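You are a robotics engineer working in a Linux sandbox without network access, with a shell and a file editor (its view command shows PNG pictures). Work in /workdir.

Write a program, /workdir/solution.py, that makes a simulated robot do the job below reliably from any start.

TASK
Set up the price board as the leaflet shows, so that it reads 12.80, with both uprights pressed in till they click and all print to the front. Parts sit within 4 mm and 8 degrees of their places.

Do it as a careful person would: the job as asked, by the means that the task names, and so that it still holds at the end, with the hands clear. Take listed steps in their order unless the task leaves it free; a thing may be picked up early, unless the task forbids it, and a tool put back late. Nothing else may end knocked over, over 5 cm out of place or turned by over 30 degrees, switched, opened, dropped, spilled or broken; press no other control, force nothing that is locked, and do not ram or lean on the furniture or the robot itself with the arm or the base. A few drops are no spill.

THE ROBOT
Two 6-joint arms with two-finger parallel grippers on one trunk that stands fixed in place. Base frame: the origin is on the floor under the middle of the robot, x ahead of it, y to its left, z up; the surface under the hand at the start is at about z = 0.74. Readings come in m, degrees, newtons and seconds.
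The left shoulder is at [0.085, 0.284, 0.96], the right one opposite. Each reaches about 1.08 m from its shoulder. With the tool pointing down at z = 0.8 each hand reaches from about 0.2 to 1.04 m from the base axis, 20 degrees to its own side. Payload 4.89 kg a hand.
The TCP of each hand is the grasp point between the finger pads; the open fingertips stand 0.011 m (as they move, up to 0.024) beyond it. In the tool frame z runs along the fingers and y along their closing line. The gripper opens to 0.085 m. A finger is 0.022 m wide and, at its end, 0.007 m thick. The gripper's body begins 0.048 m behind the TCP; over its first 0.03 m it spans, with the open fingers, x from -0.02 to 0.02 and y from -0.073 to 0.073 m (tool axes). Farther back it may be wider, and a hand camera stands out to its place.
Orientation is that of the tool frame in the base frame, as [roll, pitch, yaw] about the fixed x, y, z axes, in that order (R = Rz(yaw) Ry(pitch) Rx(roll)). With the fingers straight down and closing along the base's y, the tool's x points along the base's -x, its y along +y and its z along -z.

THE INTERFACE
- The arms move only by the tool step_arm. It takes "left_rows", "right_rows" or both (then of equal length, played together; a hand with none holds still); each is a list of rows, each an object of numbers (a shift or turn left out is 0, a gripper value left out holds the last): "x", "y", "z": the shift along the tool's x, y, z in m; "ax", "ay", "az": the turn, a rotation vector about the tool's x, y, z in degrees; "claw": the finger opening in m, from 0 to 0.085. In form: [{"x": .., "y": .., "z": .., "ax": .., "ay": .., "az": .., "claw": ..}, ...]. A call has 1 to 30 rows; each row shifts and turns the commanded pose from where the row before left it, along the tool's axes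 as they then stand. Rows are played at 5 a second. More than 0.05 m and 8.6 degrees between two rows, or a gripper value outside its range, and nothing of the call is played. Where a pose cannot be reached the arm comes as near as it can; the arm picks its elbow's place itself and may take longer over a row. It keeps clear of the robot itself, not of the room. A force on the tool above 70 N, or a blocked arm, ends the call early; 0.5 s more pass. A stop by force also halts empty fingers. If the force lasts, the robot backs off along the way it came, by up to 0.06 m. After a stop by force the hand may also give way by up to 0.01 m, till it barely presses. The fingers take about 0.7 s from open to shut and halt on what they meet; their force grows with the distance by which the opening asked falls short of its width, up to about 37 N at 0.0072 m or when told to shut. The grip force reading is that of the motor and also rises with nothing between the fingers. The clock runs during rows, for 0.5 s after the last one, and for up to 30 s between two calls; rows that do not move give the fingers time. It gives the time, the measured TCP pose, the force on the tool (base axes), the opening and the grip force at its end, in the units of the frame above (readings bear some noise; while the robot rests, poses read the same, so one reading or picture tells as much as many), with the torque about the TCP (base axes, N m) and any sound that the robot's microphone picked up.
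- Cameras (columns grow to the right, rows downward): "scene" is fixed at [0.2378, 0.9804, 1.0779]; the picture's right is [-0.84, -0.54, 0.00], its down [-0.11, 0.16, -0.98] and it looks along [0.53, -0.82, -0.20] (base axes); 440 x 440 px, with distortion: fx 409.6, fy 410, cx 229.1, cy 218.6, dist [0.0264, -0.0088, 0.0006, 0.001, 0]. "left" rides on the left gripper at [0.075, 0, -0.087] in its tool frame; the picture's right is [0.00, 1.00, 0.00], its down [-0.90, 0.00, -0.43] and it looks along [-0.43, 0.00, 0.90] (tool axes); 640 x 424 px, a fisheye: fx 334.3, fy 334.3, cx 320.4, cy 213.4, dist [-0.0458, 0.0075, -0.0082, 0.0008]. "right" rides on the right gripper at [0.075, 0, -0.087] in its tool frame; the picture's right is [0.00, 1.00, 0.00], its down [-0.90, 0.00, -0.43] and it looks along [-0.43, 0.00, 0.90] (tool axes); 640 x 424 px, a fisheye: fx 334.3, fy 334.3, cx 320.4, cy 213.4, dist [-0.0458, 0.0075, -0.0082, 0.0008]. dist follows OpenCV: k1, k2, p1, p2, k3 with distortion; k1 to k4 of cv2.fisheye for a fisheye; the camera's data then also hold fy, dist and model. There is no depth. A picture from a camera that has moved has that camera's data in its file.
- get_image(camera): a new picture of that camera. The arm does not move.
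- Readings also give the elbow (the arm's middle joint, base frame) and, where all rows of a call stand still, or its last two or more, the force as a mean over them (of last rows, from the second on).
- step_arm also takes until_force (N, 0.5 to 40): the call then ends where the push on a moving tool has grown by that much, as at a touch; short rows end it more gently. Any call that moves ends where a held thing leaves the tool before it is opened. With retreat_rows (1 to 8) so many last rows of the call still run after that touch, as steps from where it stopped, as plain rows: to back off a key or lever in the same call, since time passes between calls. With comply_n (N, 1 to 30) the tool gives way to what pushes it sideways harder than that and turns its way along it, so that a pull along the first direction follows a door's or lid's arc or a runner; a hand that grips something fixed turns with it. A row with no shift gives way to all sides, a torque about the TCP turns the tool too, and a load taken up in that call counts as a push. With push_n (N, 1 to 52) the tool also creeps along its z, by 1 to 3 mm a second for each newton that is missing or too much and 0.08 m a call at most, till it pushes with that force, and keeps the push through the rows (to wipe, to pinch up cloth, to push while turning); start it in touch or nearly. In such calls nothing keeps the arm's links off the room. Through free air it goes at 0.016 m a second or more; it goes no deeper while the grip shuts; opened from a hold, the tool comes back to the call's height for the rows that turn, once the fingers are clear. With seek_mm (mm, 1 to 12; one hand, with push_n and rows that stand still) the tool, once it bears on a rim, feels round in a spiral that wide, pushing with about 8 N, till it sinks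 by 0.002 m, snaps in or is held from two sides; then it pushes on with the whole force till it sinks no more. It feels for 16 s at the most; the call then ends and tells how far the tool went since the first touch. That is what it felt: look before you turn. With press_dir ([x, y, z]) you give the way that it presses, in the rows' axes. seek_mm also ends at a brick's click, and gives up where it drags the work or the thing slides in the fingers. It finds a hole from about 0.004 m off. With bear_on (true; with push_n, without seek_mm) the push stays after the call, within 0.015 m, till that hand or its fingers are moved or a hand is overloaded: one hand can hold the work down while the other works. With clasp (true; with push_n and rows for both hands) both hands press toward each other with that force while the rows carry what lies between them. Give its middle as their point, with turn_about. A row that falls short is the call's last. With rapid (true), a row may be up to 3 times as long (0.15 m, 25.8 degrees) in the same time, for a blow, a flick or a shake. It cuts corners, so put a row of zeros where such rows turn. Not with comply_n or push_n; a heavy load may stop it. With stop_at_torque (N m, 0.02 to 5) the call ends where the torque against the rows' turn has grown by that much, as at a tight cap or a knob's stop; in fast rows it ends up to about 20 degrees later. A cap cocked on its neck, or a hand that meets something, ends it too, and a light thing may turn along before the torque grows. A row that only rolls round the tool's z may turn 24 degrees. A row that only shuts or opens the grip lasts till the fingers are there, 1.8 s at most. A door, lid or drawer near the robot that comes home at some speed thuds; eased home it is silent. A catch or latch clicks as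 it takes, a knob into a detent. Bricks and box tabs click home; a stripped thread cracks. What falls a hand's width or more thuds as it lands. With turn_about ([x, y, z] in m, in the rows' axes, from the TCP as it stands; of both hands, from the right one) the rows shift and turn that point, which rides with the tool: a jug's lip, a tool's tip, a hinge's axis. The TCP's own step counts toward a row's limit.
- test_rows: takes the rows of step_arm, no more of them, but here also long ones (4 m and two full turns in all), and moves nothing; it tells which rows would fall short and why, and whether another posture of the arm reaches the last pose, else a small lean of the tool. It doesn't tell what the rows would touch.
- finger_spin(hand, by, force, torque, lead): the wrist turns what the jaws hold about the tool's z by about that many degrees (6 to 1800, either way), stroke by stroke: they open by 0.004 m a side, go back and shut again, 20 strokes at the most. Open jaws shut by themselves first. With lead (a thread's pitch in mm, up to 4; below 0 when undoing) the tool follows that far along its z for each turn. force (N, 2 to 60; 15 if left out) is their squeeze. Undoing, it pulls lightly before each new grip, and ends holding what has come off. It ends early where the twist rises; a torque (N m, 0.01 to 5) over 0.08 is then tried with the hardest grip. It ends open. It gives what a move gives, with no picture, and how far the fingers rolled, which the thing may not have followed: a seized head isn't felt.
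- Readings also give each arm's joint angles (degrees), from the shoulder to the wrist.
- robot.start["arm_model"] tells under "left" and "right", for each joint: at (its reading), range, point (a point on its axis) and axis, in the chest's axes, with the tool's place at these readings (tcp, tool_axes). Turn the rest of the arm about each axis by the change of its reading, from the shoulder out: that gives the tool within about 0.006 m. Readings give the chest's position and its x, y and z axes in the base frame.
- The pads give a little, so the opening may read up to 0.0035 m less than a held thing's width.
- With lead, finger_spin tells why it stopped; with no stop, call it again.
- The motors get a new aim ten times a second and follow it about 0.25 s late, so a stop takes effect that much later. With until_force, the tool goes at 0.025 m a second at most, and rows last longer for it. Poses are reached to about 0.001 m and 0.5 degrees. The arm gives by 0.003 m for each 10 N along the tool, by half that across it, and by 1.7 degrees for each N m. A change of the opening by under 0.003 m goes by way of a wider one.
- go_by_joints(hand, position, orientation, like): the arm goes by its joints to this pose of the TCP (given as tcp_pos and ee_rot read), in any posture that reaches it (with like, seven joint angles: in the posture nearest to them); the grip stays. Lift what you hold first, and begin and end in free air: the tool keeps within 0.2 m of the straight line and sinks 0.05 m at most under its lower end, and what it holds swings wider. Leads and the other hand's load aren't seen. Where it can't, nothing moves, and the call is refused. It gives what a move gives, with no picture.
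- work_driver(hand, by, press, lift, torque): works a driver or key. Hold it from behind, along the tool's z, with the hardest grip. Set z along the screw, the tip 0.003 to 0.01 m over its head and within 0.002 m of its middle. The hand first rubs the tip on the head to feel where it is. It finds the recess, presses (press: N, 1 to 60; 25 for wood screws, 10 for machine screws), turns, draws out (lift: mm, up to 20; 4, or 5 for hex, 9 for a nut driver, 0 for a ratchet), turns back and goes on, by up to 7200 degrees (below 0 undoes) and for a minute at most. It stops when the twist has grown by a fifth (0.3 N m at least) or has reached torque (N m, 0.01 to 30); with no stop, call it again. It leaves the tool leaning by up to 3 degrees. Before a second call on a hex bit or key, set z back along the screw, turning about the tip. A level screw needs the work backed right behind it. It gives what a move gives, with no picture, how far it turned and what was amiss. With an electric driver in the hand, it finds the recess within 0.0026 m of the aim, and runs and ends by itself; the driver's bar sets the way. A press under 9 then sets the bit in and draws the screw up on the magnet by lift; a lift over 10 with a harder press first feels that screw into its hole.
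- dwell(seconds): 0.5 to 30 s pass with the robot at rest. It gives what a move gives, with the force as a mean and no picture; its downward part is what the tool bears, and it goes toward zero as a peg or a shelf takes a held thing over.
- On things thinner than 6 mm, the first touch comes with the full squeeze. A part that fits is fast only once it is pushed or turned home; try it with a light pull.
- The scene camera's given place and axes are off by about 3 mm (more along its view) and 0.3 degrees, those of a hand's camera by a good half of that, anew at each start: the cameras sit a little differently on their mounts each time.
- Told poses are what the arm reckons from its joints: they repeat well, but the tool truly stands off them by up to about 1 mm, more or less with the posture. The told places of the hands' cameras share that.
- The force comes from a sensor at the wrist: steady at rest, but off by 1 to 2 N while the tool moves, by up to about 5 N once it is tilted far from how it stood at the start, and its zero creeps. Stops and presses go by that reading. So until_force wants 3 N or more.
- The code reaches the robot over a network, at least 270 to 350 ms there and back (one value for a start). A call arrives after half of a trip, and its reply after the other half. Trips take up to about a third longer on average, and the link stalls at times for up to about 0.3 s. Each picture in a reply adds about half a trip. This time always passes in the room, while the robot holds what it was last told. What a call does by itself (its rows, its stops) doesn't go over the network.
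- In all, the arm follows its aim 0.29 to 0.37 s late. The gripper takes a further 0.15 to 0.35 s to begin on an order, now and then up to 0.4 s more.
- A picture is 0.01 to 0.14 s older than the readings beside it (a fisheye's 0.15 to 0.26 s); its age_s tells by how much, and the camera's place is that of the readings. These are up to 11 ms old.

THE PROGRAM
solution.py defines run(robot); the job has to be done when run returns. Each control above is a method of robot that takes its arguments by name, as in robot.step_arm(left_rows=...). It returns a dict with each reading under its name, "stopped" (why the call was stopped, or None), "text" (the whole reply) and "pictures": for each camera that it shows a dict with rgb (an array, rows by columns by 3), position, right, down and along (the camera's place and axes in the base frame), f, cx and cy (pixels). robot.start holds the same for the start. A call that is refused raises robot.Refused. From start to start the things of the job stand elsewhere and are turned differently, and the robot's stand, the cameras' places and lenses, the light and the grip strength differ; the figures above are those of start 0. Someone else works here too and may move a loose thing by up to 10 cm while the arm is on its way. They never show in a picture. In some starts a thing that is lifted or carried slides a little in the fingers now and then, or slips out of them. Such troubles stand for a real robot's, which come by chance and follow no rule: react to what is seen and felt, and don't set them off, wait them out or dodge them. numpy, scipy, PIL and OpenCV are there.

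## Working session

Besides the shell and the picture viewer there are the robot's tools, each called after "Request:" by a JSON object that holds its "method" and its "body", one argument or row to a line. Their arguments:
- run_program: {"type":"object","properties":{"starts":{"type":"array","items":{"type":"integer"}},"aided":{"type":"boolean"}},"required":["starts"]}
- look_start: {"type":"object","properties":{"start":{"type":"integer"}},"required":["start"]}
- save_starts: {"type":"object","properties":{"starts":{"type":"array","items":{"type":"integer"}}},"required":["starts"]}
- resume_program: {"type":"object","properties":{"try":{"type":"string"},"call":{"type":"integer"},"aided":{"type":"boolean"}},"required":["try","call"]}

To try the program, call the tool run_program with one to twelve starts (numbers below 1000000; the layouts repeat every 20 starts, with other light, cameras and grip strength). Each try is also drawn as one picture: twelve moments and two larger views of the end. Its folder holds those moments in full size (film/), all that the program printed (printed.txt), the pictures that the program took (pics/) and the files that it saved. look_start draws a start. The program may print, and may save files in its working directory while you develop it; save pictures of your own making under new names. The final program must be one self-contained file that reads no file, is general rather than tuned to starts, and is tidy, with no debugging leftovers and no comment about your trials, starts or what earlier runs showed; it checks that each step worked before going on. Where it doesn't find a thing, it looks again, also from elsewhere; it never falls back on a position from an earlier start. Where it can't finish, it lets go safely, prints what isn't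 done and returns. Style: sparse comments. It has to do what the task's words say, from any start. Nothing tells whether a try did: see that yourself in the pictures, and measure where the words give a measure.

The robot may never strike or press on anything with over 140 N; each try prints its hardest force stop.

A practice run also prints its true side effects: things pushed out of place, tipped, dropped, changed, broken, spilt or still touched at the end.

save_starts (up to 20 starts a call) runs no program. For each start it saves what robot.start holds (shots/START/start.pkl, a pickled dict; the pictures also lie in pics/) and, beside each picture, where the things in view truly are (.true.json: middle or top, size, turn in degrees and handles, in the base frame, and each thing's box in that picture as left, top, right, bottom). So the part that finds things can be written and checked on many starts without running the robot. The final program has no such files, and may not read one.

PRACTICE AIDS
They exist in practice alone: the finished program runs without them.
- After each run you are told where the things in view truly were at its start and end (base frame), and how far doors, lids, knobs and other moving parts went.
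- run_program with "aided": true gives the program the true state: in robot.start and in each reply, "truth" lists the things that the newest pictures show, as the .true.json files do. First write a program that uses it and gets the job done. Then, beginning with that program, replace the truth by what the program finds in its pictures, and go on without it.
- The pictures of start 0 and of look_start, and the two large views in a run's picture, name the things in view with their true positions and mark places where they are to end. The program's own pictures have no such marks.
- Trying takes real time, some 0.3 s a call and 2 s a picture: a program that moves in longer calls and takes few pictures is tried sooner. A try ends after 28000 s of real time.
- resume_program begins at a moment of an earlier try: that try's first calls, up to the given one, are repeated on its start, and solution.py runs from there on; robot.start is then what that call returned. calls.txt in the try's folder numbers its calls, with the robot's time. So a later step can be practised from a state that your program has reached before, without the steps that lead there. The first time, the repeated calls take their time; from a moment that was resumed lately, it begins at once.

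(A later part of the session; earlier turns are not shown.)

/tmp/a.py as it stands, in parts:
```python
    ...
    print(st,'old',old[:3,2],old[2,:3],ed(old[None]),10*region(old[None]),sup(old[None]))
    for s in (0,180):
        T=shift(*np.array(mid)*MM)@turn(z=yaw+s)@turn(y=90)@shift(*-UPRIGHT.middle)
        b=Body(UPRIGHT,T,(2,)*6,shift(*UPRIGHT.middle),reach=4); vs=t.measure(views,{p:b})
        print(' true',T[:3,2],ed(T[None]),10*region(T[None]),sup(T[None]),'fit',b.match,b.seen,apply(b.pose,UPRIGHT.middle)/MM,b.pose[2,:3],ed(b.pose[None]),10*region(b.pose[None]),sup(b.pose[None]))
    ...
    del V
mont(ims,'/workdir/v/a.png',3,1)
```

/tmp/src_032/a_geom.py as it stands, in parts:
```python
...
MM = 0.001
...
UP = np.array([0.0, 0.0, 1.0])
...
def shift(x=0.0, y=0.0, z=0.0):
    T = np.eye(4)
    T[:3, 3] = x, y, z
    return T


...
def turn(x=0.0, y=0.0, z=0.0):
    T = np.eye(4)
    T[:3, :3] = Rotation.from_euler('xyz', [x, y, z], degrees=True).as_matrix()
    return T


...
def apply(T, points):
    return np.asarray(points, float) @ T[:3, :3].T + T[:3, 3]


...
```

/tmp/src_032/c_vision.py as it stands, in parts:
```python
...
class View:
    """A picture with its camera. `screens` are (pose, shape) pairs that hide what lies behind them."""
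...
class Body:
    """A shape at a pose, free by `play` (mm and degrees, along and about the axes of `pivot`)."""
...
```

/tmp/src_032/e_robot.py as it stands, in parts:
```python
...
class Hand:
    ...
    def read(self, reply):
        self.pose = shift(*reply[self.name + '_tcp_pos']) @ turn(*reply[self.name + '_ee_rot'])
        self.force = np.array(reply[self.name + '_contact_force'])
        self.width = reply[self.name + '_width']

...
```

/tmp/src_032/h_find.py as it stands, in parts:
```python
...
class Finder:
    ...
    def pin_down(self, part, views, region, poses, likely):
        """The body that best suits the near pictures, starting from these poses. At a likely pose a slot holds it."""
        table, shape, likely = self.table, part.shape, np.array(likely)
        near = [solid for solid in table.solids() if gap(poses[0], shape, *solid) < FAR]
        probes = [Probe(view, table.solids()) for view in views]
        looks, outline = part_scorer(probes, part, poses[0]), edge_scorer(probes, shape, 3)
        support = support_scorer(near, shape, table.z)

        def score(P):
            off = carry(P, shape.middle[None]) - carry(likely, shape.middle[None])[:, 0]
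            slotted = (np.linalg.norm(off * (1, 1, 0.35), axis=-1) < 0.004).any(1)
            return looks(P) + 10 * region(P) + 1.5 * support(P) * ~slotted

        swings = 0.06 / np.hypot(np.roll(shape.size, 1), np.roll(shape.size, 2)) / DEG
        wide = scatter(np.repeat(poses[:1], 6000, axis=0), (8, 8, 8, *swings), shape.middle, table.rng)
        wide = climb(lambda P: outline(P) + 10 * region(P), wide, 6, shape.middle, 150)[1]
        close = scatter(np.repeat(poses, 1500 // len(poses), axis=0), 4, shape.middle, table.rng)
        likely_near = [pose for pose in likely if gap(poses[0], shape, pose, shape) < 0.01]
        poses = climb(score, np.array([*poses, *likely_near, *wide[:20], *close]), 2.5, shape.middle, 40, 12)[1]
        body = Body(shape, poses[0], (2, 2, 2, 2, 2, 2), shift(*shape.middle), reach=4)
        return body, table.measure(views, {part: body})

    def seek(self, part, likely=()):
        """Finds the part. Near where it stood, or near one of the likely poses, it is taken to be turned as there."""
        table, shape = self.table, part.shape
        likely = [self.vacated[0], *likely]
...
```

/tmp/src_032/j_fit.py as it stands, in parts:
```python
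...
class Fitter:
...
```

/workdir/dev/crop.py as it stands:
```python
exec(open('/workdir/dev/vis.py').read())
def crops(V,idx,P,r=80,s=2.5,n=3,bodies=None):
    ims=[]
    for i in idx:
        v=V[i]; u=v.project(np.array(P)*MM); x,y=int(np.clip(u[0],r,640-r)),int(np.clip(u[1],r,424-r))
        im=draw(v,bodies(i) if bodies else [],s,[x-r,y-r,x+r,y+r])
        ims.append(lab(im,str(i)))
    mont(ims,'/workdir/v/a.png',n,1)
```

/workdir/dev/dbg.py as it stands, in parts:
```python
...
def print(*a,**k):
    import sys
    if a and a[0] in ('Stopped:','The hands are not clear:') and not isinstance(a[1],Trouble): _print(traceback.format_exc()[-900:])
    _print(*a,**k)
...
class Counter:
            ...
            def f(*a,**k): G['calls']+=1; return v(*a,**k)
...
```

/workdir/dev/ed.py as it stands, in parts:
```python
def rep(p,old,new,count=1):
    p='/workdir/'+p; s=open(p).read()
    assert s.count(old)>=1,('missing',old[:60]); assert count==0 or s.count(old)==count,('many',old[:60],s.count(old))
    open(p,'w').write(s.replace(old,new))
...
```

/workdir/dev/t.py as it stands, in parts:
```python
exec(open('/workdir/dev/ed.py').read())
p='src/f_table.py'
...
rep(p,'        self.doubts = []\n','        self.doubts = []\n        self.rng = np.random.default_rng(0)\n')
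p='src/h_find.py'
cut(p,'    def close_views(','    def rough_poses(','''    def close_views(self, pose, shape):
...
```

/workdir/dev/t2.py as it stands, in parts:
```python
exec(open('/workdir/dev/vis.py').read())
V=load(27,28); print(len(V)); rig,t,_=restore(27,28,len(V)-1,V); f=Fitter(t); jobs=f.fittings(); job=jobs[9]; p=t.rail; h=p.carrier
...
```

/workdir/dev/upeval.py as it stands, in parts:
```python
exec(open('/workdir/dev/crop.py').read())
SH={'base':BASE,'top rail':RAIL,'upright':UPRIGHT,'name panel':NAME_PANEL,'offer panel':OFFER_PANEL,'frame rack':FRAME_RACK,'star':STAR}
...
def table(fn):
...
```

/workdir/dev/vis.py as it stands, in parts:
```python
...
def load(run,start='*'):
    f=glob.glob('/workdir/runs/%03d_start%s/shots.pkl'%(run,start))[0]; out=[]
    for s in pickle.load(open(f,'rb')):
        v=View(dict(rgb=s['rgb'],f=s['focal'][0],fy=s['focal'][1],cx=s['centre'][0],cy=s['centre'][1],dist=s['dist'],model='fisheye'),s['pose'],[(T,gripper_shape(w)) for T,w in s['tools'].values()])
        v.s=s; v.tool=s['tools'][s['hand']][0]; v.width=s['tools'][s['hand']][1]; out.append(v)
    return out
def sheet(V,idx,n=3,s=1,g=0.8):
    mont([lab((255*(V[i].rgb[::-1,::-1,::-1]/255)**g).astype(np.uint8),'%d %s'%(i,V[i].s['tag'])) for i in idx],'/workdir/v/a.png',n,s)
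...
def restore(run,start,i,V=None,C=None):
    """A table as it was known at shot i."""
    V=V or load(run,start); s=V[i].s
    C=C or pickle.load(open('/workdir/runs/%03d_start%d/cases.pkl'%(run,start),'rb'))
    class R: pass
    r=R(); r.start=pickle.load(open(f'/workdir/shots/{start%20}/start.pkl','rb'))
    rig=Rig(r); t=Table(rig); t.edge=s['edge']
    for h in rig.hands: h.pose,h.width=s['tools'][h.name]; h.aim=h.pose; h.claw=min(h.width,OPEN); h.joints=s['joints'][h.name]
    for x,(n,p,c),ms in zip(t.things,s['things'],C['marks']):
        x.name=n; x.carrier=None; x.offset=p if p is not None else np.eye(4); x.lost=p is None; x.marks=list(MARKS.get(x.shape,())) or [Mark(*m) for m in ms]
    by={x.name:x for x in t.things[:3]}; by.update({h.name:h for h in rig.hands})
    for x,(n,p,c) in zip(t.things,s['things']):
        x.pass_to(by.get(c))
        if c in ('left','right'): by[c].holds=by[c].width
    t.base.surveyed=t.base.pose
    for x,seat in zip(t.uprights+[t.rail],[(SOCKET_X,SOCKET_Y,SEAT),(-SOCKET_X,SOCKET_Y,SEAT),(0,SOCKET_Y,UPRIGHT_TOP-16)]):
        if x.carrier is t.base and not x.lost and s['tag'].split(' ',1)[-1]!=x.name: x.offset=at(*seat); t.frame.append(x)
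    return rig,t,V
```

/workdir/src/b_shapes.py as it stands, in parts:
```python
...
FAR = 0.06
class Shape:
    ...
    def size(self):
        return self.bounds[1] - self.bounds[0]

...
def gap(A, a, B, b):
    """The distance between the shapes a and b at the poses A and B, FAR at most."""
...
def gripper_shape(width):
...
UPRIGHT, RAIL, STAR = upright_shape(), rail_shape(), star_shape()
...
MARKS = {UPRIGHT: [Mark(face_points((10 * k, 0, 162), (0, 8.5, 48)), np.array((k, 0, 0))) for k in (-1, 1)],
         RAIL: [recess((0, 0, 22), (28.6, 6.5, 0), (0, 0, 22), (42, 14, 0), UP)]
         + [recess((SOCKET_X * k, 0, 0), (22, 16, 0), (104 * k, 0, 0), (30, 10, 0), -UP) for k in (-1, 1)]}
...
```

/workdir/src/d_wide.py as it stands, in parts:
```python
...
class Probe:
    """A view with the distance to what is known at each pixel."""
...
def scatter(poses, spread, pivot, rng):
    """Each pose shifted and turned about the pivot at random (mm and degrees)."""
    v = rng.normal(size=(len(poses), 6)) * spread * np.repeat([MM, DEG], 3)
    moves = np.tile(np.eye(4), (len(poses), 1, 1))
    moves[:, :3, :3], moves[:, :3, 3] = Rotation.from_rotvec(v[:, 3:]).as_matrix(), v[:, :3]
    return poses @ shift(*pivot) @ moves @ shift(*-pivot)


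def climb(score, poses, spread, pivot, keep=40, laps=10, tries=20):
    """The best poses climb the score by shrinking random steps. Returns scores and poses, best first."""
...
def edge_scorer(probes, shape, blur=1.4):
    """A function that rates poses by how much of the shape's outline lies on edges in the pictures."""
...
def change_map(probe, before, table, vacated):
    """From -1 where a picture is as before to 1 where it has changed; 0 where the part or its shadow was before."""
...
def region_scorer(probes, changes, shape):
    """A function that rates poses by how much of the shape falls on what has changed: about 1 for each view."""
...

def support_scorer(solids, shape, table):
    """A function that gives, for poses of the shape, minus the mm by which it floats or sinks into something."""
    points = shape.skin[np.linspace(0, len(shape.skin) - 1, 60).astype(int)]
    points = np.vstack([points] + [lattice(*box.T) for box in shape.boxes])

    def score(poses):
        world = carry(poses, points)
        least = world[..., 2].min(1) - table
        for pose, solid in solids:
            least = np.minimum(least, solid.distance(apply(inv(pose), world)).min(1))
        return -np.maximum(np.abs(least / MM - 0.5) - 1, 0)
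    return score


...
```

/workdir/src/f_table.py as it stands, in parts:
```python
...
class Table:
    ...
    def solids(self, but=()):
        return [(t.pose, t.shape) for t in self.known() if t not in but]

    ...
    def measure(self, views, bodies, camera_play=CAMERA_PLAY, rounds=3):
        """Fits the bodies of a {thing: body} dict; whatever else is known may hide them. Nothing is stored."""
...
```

View /workdir/v/a.png

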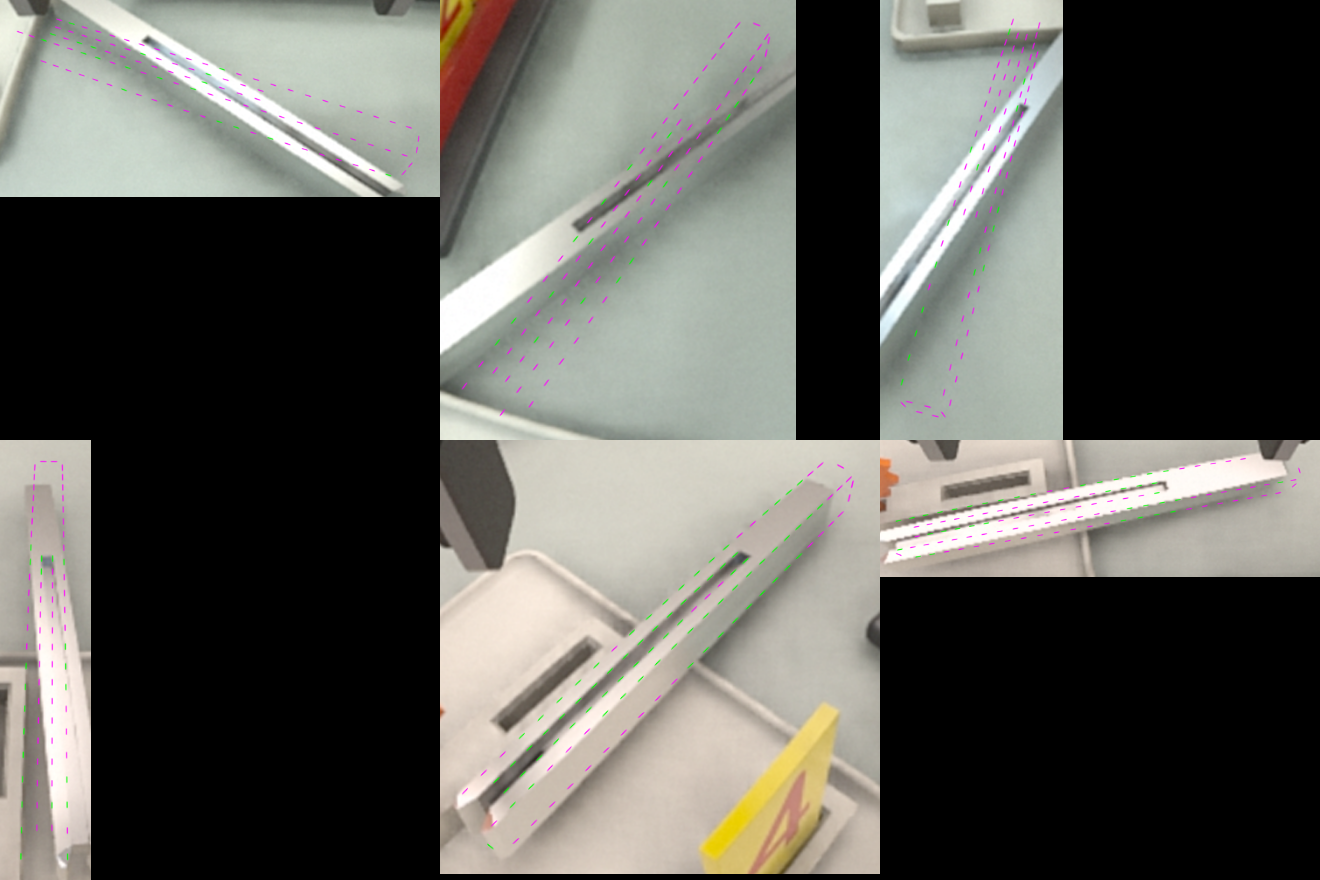

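```bash
cd /workdir && export OMP_NUM_THREADS=1 OPENBLAS_NUM_THREADS=1; python3 - <<'EOF'
s=open('/tmp/a.py').read()
s=s.replace("    for s in (0,180):\n        T=shift(*np.array(mid)*MM)@turn(z=yaw+s)@turn(y=90)@shift(*-UPRIGHT.middle)\n","""    for s in (0,):
        T=shift(*np.array(mid)*MM)@turn(z=np.degrees(np.arctan2(old[1,2],old[0,2])))@turn(y=90-np.degrees(np.arcsin(old[2,2])))@shift(*-UPRIGHT.middle)
        T=climb(ed,scatter(np.repeat(T[None],500,0),(0.5,0.5,0.5,1,1,1),UPRIGHT.middle,t.rng),0.5,UPRIGHT.middle)[1][0]
""")
s=s.replace("440","660")
s=s.replace("'/workdir/v/a.png',3","'/workdir/v/a.png',2")
open('/tmp/a.py','w').write(s)
EOF
python3 /tmp/a.py
```

```text
205 old [ 0.62  0.78 -0.  ] [ 0.89  0.46 -0.  ] [17.72] [10.82] [-4.06]
 true [ 0.62  0.78 -0.01] [25.43] [10.31] [-0.41] fit 0.738562091503268 226 [531.06 143.12 752.14] [-1.   -0.01 -0.  ] [7.52] [9.68] [-0.53]
206 old [-0.25  0.96  0.12] [-0.04 -0.99  0.12] [-18.16] [7.76] [-2.75]
 true [-0.26  0.96  0.14] [40.15] [6.47] [-0.] fit 0.8829113924050633 279 [854.02 185.98 763.95] [-0.99 -0.01  0.13] [39.71] [6.1] [-0.]
```

View /workdir/v/a.png

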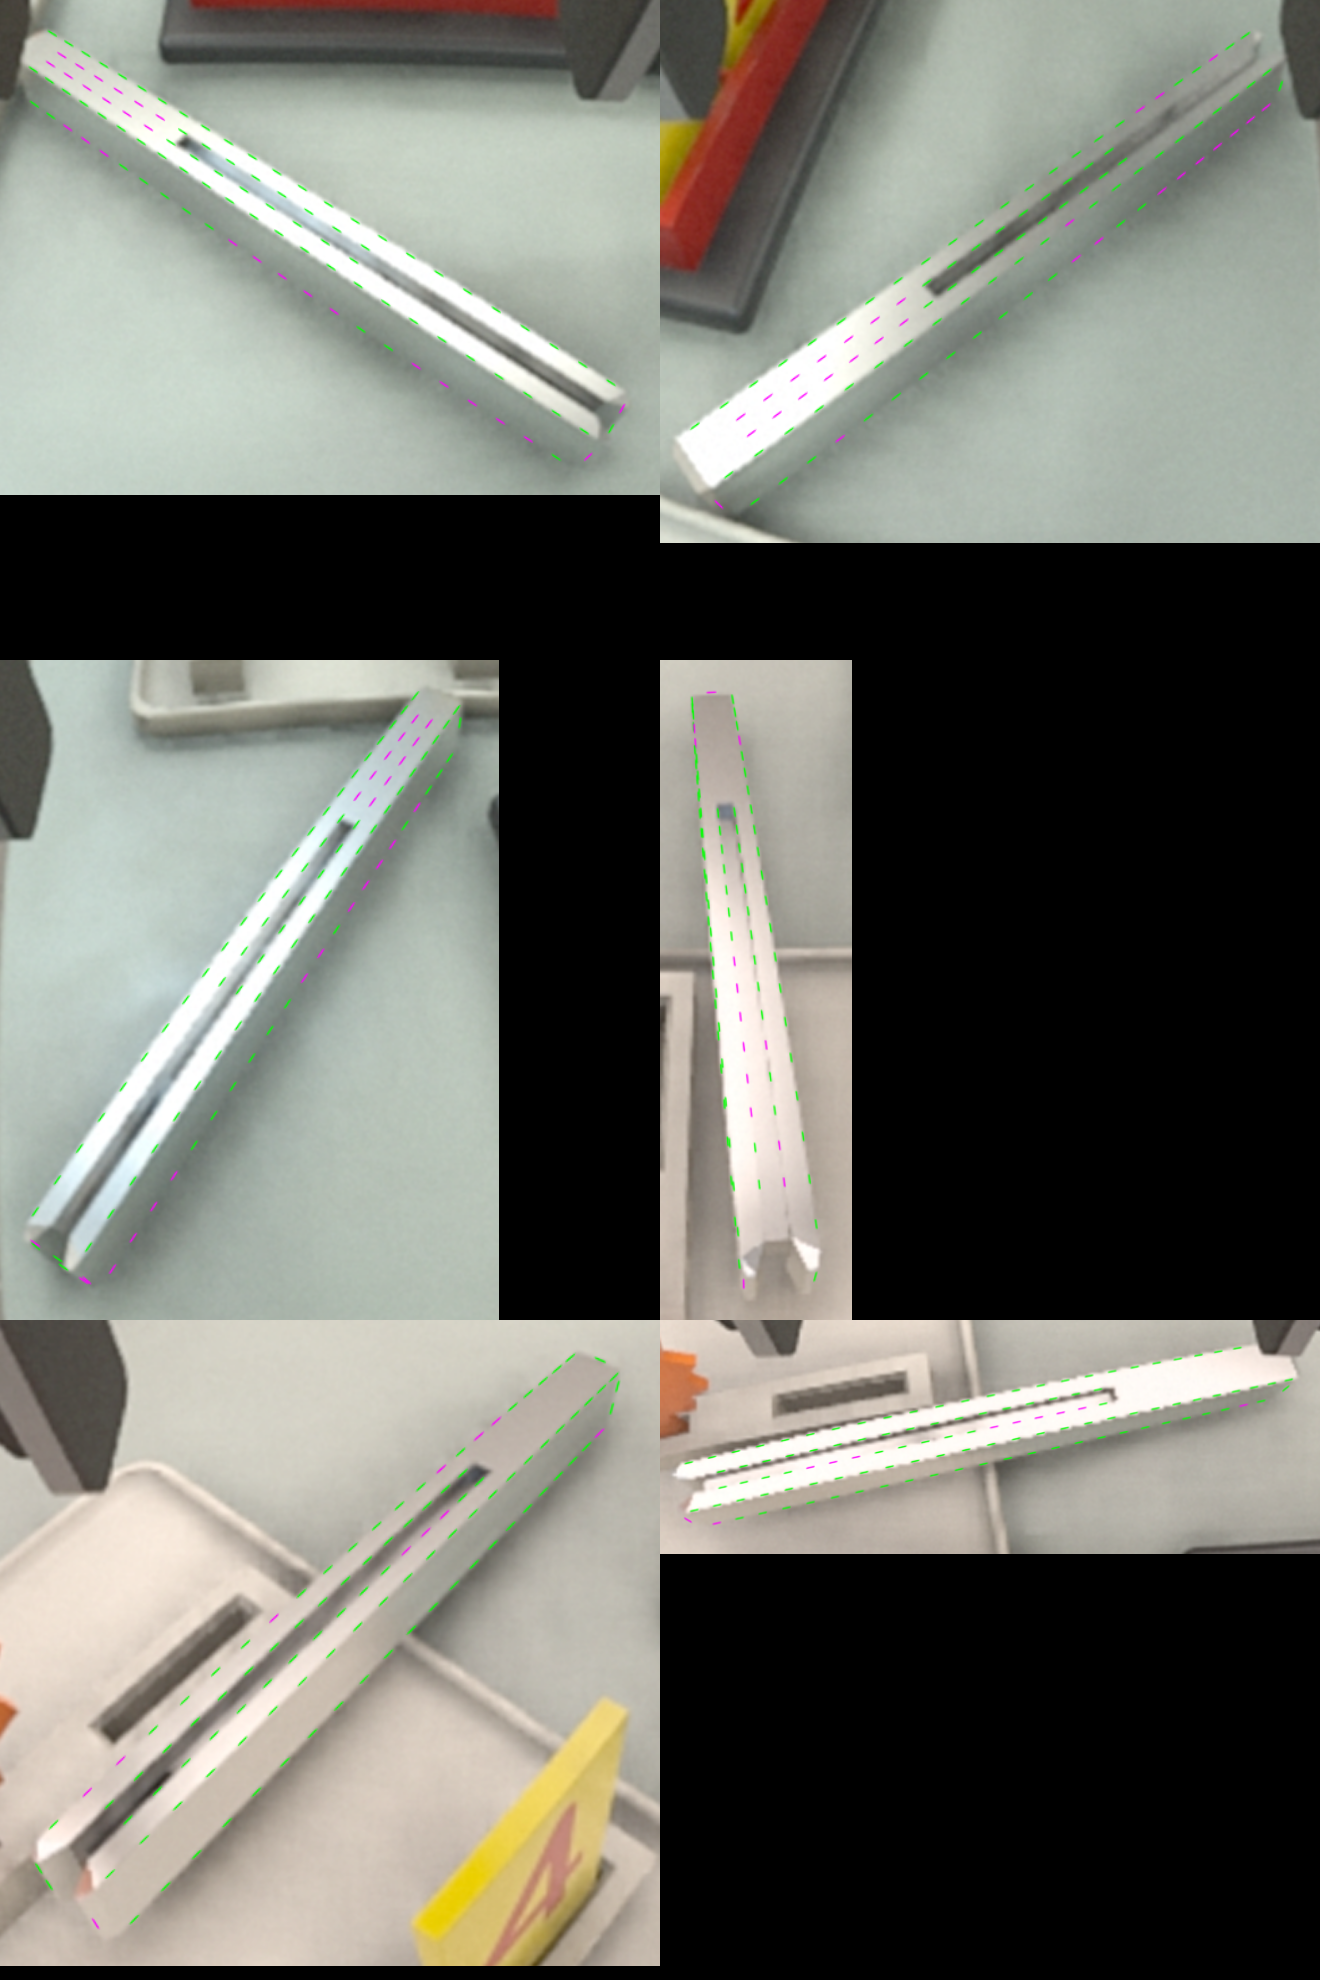

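```bash
cd /workdir && export OMP_NUM_THREADS=1 OPENBLAS_NUM_THREADS=1; python3 - <<'EOF'
exec(open('dev/ed.py').read())
rep('src/d_wide.py','''def support_scorer(''','''def rolled(pose, shape):
    """A bar along the same line with each of its sides up in turn, and with either end first."""
    axis = shape.size.argmax()
    frame = Rotation.align_vectors([pose[:3, axis], UP], [(1, 0, 0), UP], (1e6, 1))[0]
    poses = np.tile(shift(*apply(pose, shape.middle)), (24, 1, 1))
    poses[:, :3, :3] = (frame * Rotation.create_group('O')).as_matrix()
    return poses[np.abs(poses[:, :3, axis] @ pose[:3, axis]) > 0.9] @ shift(*-shape.middle)


def support_scorer(''')
rep('src/h_find.py','''        poses = climb(score, np.array([*poses, *likely_near, *wide[:20], *close]), 2.5, shape.middle, 40, 12)[1]
''','''        poses = climb(score, np.array([*poses, *likely_near, *wide[:20], *close]), 2.5, shape.middle, 40, 12)[1]
        if shape in MARKS:
            rivals = [scatter(np.tile(pose, (700, 1, 1)), (4, 4, 4, 2, 2, 2), shape.middle, table.rng)
                      for pose in rolled(poses[0], shape)]
            rivals = [climb(score, group, 2, shape.middle, 9, 8)[1] for group in rivals]
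            poses = climb(score, np.vstack([poses[:3], *rivals]), 1.5, shape.middle, 12)[1]
''')
EOF
cat > dev/pd.py <<'EOF'
# pin_down again on recorded falls: pd.py "[(run,start),..]" names
exec(open('/workdir/dev/vis.py').read())
import time
for run,st in eval(sys.argv[1]):
  C=pickle.load(open('/workdir/runs/%03d_start%d/cases.pkl'%(run,st),'rb')); last=None; V=None
  for c in C['cases']:
    if not c['tries'] or len(sys.argv)>2 and not any(k in c['name'] for k in sys.argv[2].split(',')): continue
    V=V or load(run,st)
    nos,poses,old=c['tries'][0]; rig,t,_=restore(run,st,nos[0],V,C); p=t.things[c['index']]; p.lost=True; f=Fitter(t)
    mid=apply(old,p.shape.middle)
    if last is not None and np.linalg.norm(mid-last)<0.002: continue
    last=mid
    f.finder.before=[V[k] for k in c['before']]; f.finder.vacated=(c['vacated'],p.shape)
    probes=[Probe(v,t.solids()) for v in V[c['first']:c['first']+4]]
    region=region_scorer(probes,[change_map(a,b,t.z,f.finder.vacated) for a,b in zip(probes,f.finder.before)],p.shape)
    b0=Body(p.shape,old,(2,)*6,shift(*p.shape.middle),reach=4); t.measure([V[k] for k in nos],{p:b0})
    t0=time.process_time(); b,vs=f.finder.pin_down(p,[V[k] for k in nos],region,poses,[c['vacated']]+c['likely'])
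    print(run,st,nos[0],p.name,'%.2f/%d'%(b.match,b.seen),'was %.2f/%d'%(b0.match,b0.seen),(apply(b.pose,p.shape.middle)/MM).round(1),b.pose[2,:3],'moved',((apply(b.pose,p.shape.middle)-mid)/MM).round(1),old[2,:3],'%.0fs'%(time.process_time()-t0),flush=True)
EOF
python3 - <<'EOF'
exec(open('dev/ed.py').read())
# lazy views: keep the pictures small till they are used
rep('dev/vis.py',"""    f=glob.glob('/workdir/runs/%03d_start%s/shots.pkl'%(run,start))[0]; out=[]
    for s in pickle.load(open(f,'rb')):
        v=View(dict(rgb=s['rgb'],f=s['focal'][0],fy=s['focal'][1],cx=s['centre'][0],cy=s['centre'][1],dist=s['dist'],model='fisheye'),s['pose'],[(T,gripper_shape(w)) for T,w in s['tools'].values()])
        v.s=s; v.tool=s['tools'][s['hand']][0]; v.width=s['tools'][s['hand']][1]; out.append(v)
    return out
""","""    return Shots(glob.glob('/workdir/runs/%03d_start%s/shots.pkl'%(run,start))[0])
class Shots:
    def __init__(z,f): z.S=pickle.load(open(f,'rb'))
    def __len__(z): return len(z.S)
    def __getitem__(z,i):
        if isinstance(i,slice): return [z[k] for k in range(len(z.S))[i]]
        s=z.S[i]
        v=View(dict(rgb=s['rgb'],f=s['focal'][0],fy=s['focal'][1],cx=s['centre'][0],cy=s['centre'][1],dist=s['dist'],model='fisheye'),s['pose'],[(T,gripper_shape(w)) for T,w in s['tools'].values()])
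        v.s=s; v.tool=s['tools'][s['hand']][0]; v.width=s['tools'][s['hand']][1]; v.no=i; return v
""")
EOF
(timeout 570 python3 dev/pd.py "[(34,205),(34,202),(34,204)]" upright,rail > /tmp/p0.txt 2>&1 &); timeout 570 python3 dev/pd.py "[(34,206),(34,214),(34,203)]" upright,rail > /tmp/p1.txt 2>&1; sleep 5; cat /tmp/p0.txt /tmp/p1.txt
```

```text
34 205 119 upright 0.78/193 was 0.71/177 [790.1 -70.1 770.5] [-0.01 -0.97 -0.23] moved [ 0.1  0.  -0.2] [-0.01  0.97  0.23] 21s
34 205 153 upright 0.57/144 was 0.74/202 [531.3 134.1 749. ] [-0.91  0.41  0.01] moved [-0.8  0.7  1.3] [ 0.88 -0.48  0.  ] 22s
34 205 172 upright 0.82/258 was 0.66/168 [527.7 139.4 752.9] [-1.  0. -0.] moved [-6.2  3.2  5. ] [ 0.89  0.46 -0.  ] 21s
34 205 189 upright 0.57/147 was 0.60/166 [535.9 137.6 748.8] [-0.86  0.51  0.  ] moved [-0.1  0.   0.3] [-0.86  0.51  0.  ] 20s
34 205 236 upright 0.78/200 was 0.78/200 [535.4 138.5 747. ] [-0.9   0.43  0.  ] moved [-0.1  0.   0.2] [ 0.9  -0.44  0.  ] 20s
34 202 104 upright 0.87/248 was 0.88/251 [893.2 -56.2 766.9] [ 0.02  0.97 -0.23] moved [ 0.  -0.   0.1] [-0.02 -0.97 -0.23] 19s
34 202 127 upright 0.73/183 was 0.72/180 [759.1 162.5 761. ] [-0.32 -0.95  0.04] moved [ 0.1  0.  -0.1] [-0.32 -0.95  0.04] 20s
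34 202 146 upright 0.69/178 was 0.70/178 [761.4 164.  761.2] [0.33 0.94 0.04] moved [ 0.  0. -0.] [-0.32 -0.95  0.04] 22s
34 202 245 top rail 0.95/288 was 0.96/290 [ 614.7 -265.3  747.4] [-0.   -0.01  1.  ] moved [-0.  0.  0.] [-0.   -0.01  1.  ] 19s
34 204 98 upright 0.90/151 was 0.89/150 [695.7 -48.3 860. ] [ 0.   -0.01  1.  ] moved [-0.1 -0.1  0.5] [-0.    0.01  1.  ] 22s
34 204 114 upright 0.75/139 was 0.71/157 [784.5 186.3 752.3] [ 0.33  0.94 -0.1 ] moved [-0. -0.  0.] [-0.33 -0.94 -0.1 ] 22s
34 204 198 top rail 0.99/214 was 0.99/214 [ 611.3 -235.3  759.4] [ 0. -0.  1.] moved [-0.1  0.   0. ] [ 0.   -0.01  1.  ] 21s
34 206 107 upright 0.78/154 was 0.78/154 [ 792.8 -114.8  859.2] [-0.01 -0.    1.  ] moved [-0. -0.  0.] [0.01 0.   1.  ] 21s
34 206 123 upright 0.89/280 was 0.53/140 [854.  185.9 764. ] [0.99 0.01 0.13] moved [-0.5  0.8  8.2] [-0.04 -0.99  0.12] 23s
34 206 142 upright 0.86/274 was 0.50/152 [853.8 186.2 765. ] [0.99 0.02 0.13] moved [-2.6  4.  12.1] [-0.1  -0.99  0.12] 21s
34 206 158 upright 0.87/273 was 0.59/174 [854.  185.9 764.3] [0.99 0.01 0.13] moved [-7.1 -2.7  9.4] [-0.96 -0.27  0.05] 20s
34 206 177 upright 0.88/278 was 0.46/141 [854.1 185.8 764.1] [0.99 0.01 0.13] moved [-2.8  7.8  9.3] [ 0.01 -0.99  0.12] 20s
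34 206 196 upright 0.61/67 was 0.57/67 [843.  214.4 730.8] [-0.97  0.26 -0.03] moved [-0.1  0.6  0.1] [ 0.97 -0.26 -0.03] 20s
34 214 95 upright 0.86/169 was 0.86/168 [682.9  10.4 871.5] [0.19 0.18 0.97] moved [ 0.1  0.  -0. ] [-0.19 -0.18  0.97] 19s
34 214 116 upright 0.75/233 was 0.75/232 [756.2 117.2 747.7] [-0.04 -1.   -0.  ] moved [-0.  -0.   0.1] [-0.05 -1.   -0.  ] 21s
34 214 212 top rail 0.93/177 was 0.93/178 [ 530.9 -222.9  758.6] [-0.  0. -1.] moved [ 0. -0. -0.] [-0. -0. -1.] 19s
34 214 220 top rail 0.95/181 was 0.72/139 [ 543.8 -223.8  758.4] [-0.  0. -1.] moved [-0.3 -0.2 -1.1] [-0.01 -1.   -0.1 ] 20s
34 203 99 upright 0.76/151 was 0.76/151 [788.2 -77.9 859.2] [-0. -0.  1.] moved [ 0.  -0.1 -0. ] [0. 0. 1.] 21s
34 203 115 upright 0.62/185 was 0.78/233 [781.5   0.1 762.8] [0.12 0.99 0.  ] moved [-0.1  0.1 -0. ] [-0.02 -1.    0.  ] 22s
```

```bash
cd /workdir && export OMP_NUM_THREADS=1 OPENBLAS_NUM_THREADS=1; cat > /tmp/a.py <<'EOF'
exec(open('/workdir/dev/crop.py').read())
for st,first in ((205,153),(205,189),(205,236),(203,115),(202,127),(204,114)):
    V=load(34,st); C=pickle.load(open('/workdir/runs/034_start%d/cases.pkl'%st,'rb'))
    c=[c for c in C['cases'] if c['tries'] and c['tries'][0][0][0]==first][0]
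    nos,poses,old=c['tries'][0]; rig,t,_=restore(34,st,nos[0],V,C); p=t.things[c['index']]; p.lost=True; f=Fitter(t)
    f.finder.before=[V[k] for k in c['before']]; f.finder.vacated=(c['vacated'],p.shape)
    probes=[Probe(v,t.solids()) for v in V[c['first']:c['first']+4]]
    region=region_scorer(probes,[change_map(a,b,t.z,f.finder.vacated) for a,b in zip(probes,f.finder.before)],p.shape)
    views=[V[k] for k in nos]; pr=[Probe(v,t.solids()) for v in views]; ed=edge_scorer(pr,UPRIGHT); sup=support_scorer([s for s in t.solids() if gap(old,UPRIGHT,*s)<FAR],UPRIGHT,t.z)
    score=lambda P:ed(P)+10*region(P)+1.5*sup(P)
    print(st,first)
    for k,pose in enumerate([old,*rolled(old,UPRIGHT)]):
        g=scatter(np.tile(pose,(700,1,1)),(4,4,4,2,2,2) if k else 0.5,UPRIGHT.middle,t.rng); T=climb(score,g,2,UPRIGHT.middle,9,8)[1][0]
        b=Body(UPRIGHT,T,(2,)*6,shift(*UPRIGHT.middle),reach=4); vs=t.measure(views,{p:b})
        print('  ',(apply(T,UPRIGHT.middle)/MM).round(1),T[2,:3],'%.0f'%np.sign(T[:3,2]@old[:3,2]),'sc %.0f ed %.0f reg %.1f sup %.1f'%(score(T[None])[0],ed(T[None])[0],10*region(T[None])[0],sup(T[None])[0]),'fit %.2f/%d'%(b.match,b.seen),(apply(b.pose,UPRIGHT.middle)/MM).round(1),b.pose[2,:3])
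EOF
python3 /tmp/a.py
```

```text
205 153
   [529.5 133.6 752.1] [ 0.9  -0.43  0.01] 1 sc 89 ed 79 reg 10.4 sup -0.1 fit 0.67/168 [532.  133.3 747.8] [ 0.88 -0.48  0.  ]
   [532.4 133.6 749.7] [ 0.03  1.   -0.02] -1 sc -3 ed -15 reg 11.7 sup -0.0 fit 0.33/96 [532.5 133.1 750.5] [ 0.04  1.   -0.04]
   [532.1 133.9 749. ] [0.04 1.   0.01] 1 sc -1 ed -13 reg 12.0 sup -0.0 fit 0.38/115 [532.1 133.8 748.5] [0.09 1.   0.  ]
   [531.8 133.6 748.8] [-0.01 -1.    0.02] 1 sc -2 ed -14 reg 11.9 sup -0.0 fit 0.39/117 [532.1 133.9 748.4] [-0.08 -1.    0.  ]
   [532.5 133.8 749.3] [ 0.01 -1.   -0.01] -1 sc -1 ed -13 reg 12.0 sup -0.0 fit 0.36/108 [532.1 133.8 749.3] [ 0.01 -1.   -0.  ]
   [526.9 137.1 750.9] [-1.    0.01 -0.  ] 1 sc 53 ed 43 reg 10.2 sup -0.0 fit 0.86/260 [526.7 137.6 752. ] [-1.  0.  0.]
   [525.7 134.2 749.9] [1.   0.06 0.  ] -1 sc 30 ed 19 reg 10.5 sup -0.0 fit 0.72/215 [524.9 135.2 752.2] [ 1.    0.01 -0.  ]
   [528.6 137.1 750.4] [ 0.99 -0.11  0.  ] 1 sc 58 ed 47 reg 11.1 sup -0.0 fit 0.82/249 [527.2 137.4 751.6] [ 1.   -0.03  0.  ]
   [527.2 136.6 750.2] [-1.   -0.08 -0.02] -1 sc 26 ed 19 reg 10.0 sup -1.7 fit 0.69/206 [527.1 137.4 751.7] [-1.   -0.03 -0.  ]
205 189
   [532.8 135.4 750.8] [-0.88  0.47  0.  ] 1 sc 77 ed 68 reg 10.9 sup -1.3 fit 0.56/145 [535.8 137.2 748.2] [-0.86  0.51  0.  ]
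   [535.2 137.5 748.1] [-0.01  1.   -0.01] -1 sc -1 ed -12 reg 11.1 sup -0.0 fit 0.40/121 [535.9 138.1 748. ] [-0.07  1.   -0.01]
   [528.3 144.7 750. ] [ 0.    1.   -0.03] 1 sc 2 ed -7 reg 8.9 sup -0.0 fit 0.33/104 [527.5 145.  750.9] [-0.04  1.   -0.04]
   [527.4 144.  749.9] [ 0.01 -1.   -0.03] 1 sc 3 ed -8 reg 10.8 sup -0.0 fit 0.43/134 [526.8 145.6 750.1] [ 0.04 -1.    0.  ]
   [536.  137.8 748. ] [ 0.   -1.   -0.02] -1 sc -2 ed -12 reg 11.2 sup -0.7 fit 0.41/123 [535.9 138.2 748. ] [ 0.07 -1.   -0.01]
   [531.6 141.6 751. ] [-1.    0.09 -0.  ] 1 sc 50 ed 40 reg 10.2 sup -0.0 fit 0.84/257 [530.6 142.1 751.9] [-1.    0.02  0.  ]
   [529.4 139.2 750.6] [ 0.99  0.1  -0.  ] -1 sc 29 ed 19 reg 10.2 sup -0.0 fit 0.65/197 [530.  140.6 751.5] [ 1.    0.06 -0.  ]
   [531.8 142.  749.8] [ 1.   -0.08 -0.  ] 1 sc 51 ed 42 reg 10.1 sup -0.5 fit 0.83/256 [530.6 142.2 751.6] [ 1.   -0.02  0.  ]
   [529.7 139.4 750.8] [-1.  -0.1  0. ] -1 sc 30 ed 20 reg 10.1 sup -0.0 fit 0.67/202 [529.9 140.5 751.5] [-1.   -0.05 -0.  ]
205 236
   [534.2 139.1 750.8] [ 0.92 -0.4  -0.  ] 1 sc 93 ed 83 reg 10.8 sup -0.8 fit 0.79/201 [535.4 138.5 746.9] [ 0.9  -0.43  0.  ]
   [535.5 137.9 750. ] [ 0.07  1.   -0.03] -1 sc 0 ed -11 reg 11.1 sup -0.0 fit 0.30/91 [535.6 138.2 751.2] [ 0.1   0.99 -0.02]
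   [534.7 138.2 748.5] [0.01 1.   0.01] 1 sc 4 ed -6 reg 10.0 sup -0.0 fit 0.40/124 [535.5 138.6 748.4] [0.08 1.   0.01]
   [534.5 138.  748.3] [ 0.03 -1.    0.01] 1 sc 1 ed -9 reg 10.7 sup -0.0 fit 0.37/115 [535.3 138.7 748.4] [-0.05 -1.    0.01]
   [535.1 138.7 748.4] [-0.01 -1.   -0.  ] -1 sc 1 ed -10 reg 10.9 sup -0.0 fit 0.38/115 [535.5 138.8 748.5] [ 0.07 -1.   -0.01]
   [530.6 142.1 750.4] [-1.  0.  0.] 1 sc 59 ed 48 reg 11.1 sup -0.0 fit 0.83/250 [530.3 142.4 752. ] [-1.  0.  0.]
   [529.9 141.7 750.1] [ 1.   -0.02  0.  ] -1 sc 28 ed 17 reg 10.8 sup -0.0 fit 0.71/215 [530.5 142.5 751.9] [ 1.    0.01 -0.  ]
   [531.5 141.5 750.4] [ 0.99 -0.13 -0.  ] 1 sc 58 ed 48 reg 10.5 sup -0.0 fit 0.76/228 [530.8 142.1 751.5] [ 1.   -0.04  0.  ]
   [528.8 139.4 750. ] [-1.   -0.   -0.01] -1 sc 28 ed 17 reg 10.6 sup -0.0 fit 0.72/216 [528.6 140.2 752. ] [-1. -0. -0.]
203 115
   [782.8   0.6 760.9] [-0.01 -1.    0.01] 1 sc 69 ed 39 reg 30.4 sup -0.0 fit 0.78/232 [781.7  -0.  762.8] [-0.02 -1.    0.  ]
   [782.4  -0.8 760.8] [-0.03  1.    0.  ] -1 sc 68 ed 38 reg 30.3 sup -0.0 fit 0.76/227 [781.6   0.  762.9] [-0.02  1.   -0.  ]
   [783.1   0.8 761.7] [0.01 1.   0.02] 1 sc 69 ed 38 reg 30.9 sup -0.0 fit 0.78/232 [781.7   0.  762.9] [0.02 1.   0.  ]
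   [782.5   1.  761. ] [ 0.1  -0.99 -0.  ] 1 sc 70 ed 38 reg 31.3 sup -0.0 fit 0.63/189 [782.1   1.5 762.9] [ 0.12 -0.99  0.  ]
   [782.9   1.  761.4] [ 0.02 -1.   -0.01] -1 sc 69 ed 39 reg 30.4 sup -0.0 fit 0.76/227 [781.7   0.2 763. ] [ 0.02 -1.   -0.  ]
   [769.7   5.4 753. ] [-1.    0.02 -0.04] 1 sc 6 ed 5 reg 10.3 sup -6.0 fit 0.46/102 [769.2   5.6 752. ] [-1.   -0.06 -0.05]
   [768.8   5.3 754.5] [ 1.   -0.03 -0.08] -1 sc 14 ed 14 reg 9.1 sup -6.0 fit 0.55/119 [768.1   5.7 753.5] [ 0.99 -0.12 -0.05]
   [770.7   5.6 749.7] [ 1.   -0.01  0.  ] 1 sc 6 ed 4 reg 9.2 sup -5.0 fit 0.58/126 [770.8   6.4 749.8] [ 1.    0.08 -0.  ]
   [779.8   1.9 765.1] [-0.99  0.14 -0.01] -1 sc 7 ed -21 reg 27.8 sup -0.0 fit 0.44/133 [779.    2.7 767.5] [-0.99  0.1   0.  ]
202 127
   [758.4 162.  762.8] [-0.32 -0.95  0.02] 1 sc 98 ed 72 reg 26.1 sup -0.0 fit 0.73/183 [759.1 162.5 761.1] [-0.32 -0.95  0.04]
   [759.2 161.8 761.1] [-0.15  0.99 -0.01] -1 sc 80 ed 54 reg 26.0 sup -0.0 fit 0.70/179 [758.3 161.9 760.2] [-0.15  0.99 -0.  ]
   [758.5 162.  761.5] [0.16 0.99 0.01] 1 sc 81 ed 56 reg 24.9 sup -0.0 fit 0.65/142 [758.8 162.2 759.9] [0.17 0.99 0.01]
   [759.  162.1 760.3] [-0.15 -0.99  0.03] 1 sc 78 ed 52 reg 26.1 sup -0.0 fit 0.65/142 [758.9 162.2 759.6] [-0.17 -0.99  0.01]
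   [758.1 161.7 759.3] [ 0.03 -1.   -0.  ] -1 sc 79 ed 53 reg 25.9 sup -0.0 fit 0.86/221 [756.5 161.  763.1] [ 0.03 -1.   -0.  ]
   [753.1 155.7 761.7] [-1.   -0.09  0.03] 1 sc 5 ed -17 reg 22.2 sup -0.1 fit 0.36/91 [753.9 155.6 761.4] [-1.   -0.08  0.01]
   [754.7 160.9 758. ] [ 1.    0.04 -0.03] -1 sc -1 ed -19 reg 21.7 sup -2.9 fit 0.34/73 [755.2 160.1 758.6] [ 0.99  0.11 -0.01]
   [752.8 155.1 762.5] [0.99 0.12 0.05] 1 sc 10 ed -10 reg 20.6 sup -0.0 fit 0.33/84 [753.4 155.4 761.3] [0.99 0.12 0.01]
   [753.8 159.3 760.6] [-1.   -0.02 -0.01] -1 sc -1 ed -23 reg 22.0 sup -0.5 fit 0.34/75 [754.  159.6 760. ] [-1.   -0.04 -0.  ]
204 114
   [784.5 186.1 752.6] [-0.31 -0.95 -0.04] 1 sc 48 ed 37 reg 11.3 sup -0.7 fit 0.69/134 [784.7 186.2 752. ] [-0.34 -0.93 -0.1 ]
   [780.5 186.  755.8] [0.01 1.   0.08] -1 sc 50 ed 37 reg 12.9 sup -0.0 fit 0.87/254 [780.4 187.8 757.9] [0.01 1.   0.09]
   [782.6 187.3 755.3] [ 0.11  0.99 -0.06] 1 sc 40 ed 28 reg 12.0 sup -0.0 fit 0.75/214 [780.9 187.4 757.2] [ 0.01  1.   -0.08]
   [784.1 186.  752.7] [-0.13 -0.99 -0.04] 1 sc 41 ed 30 reg 11.4 sup -0.0 fit 0.62/176 [782.8 186.2 753.4] [-0.18 -0.98 -0.08]
   [780.3 186.6 757. ] [ 0.01 -1.    0.09] -1 sc 51 ed 38 reg 12.9 sup -0.0 fit 0.87/255 [780.3 187.9 758.3] [-0.   -1.    0.09]
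   [769.7 188.7 752.7] [-0.99  0.12  0.01] 1 sc -1 ed -7 reg 9.0 sup -2.4 fit 0.32/85 [769.6 188.2 752.5] [-0.99  0.12  0.  ]
   [773.4 191.4 749.9] [ 0.99  0.15 -0.01] -1 sc 3 ed -3 reg 9.5 sup -2.1 fit 0.34/93 [772.5 190.4 749.4] [0.98 0.19 0.01]
   [779.5 185.4 752.2] [ 0.99 -0.17 -0.02] 1 sc -22 ed -29 reg 10.6 sup -2.1 fit 0.36/94 [779.4 185.  752.6] [ 0.98 -0.21 -0.05]
   [781.4 188.3 750.1] [-0.99 -0.1   0.01] -1 sc -13 ed -22 reg 11.0 sup -1.3 fit 0.43/119 [780.  188.1 752.4] [-0.99 -0.13  0.08]
```

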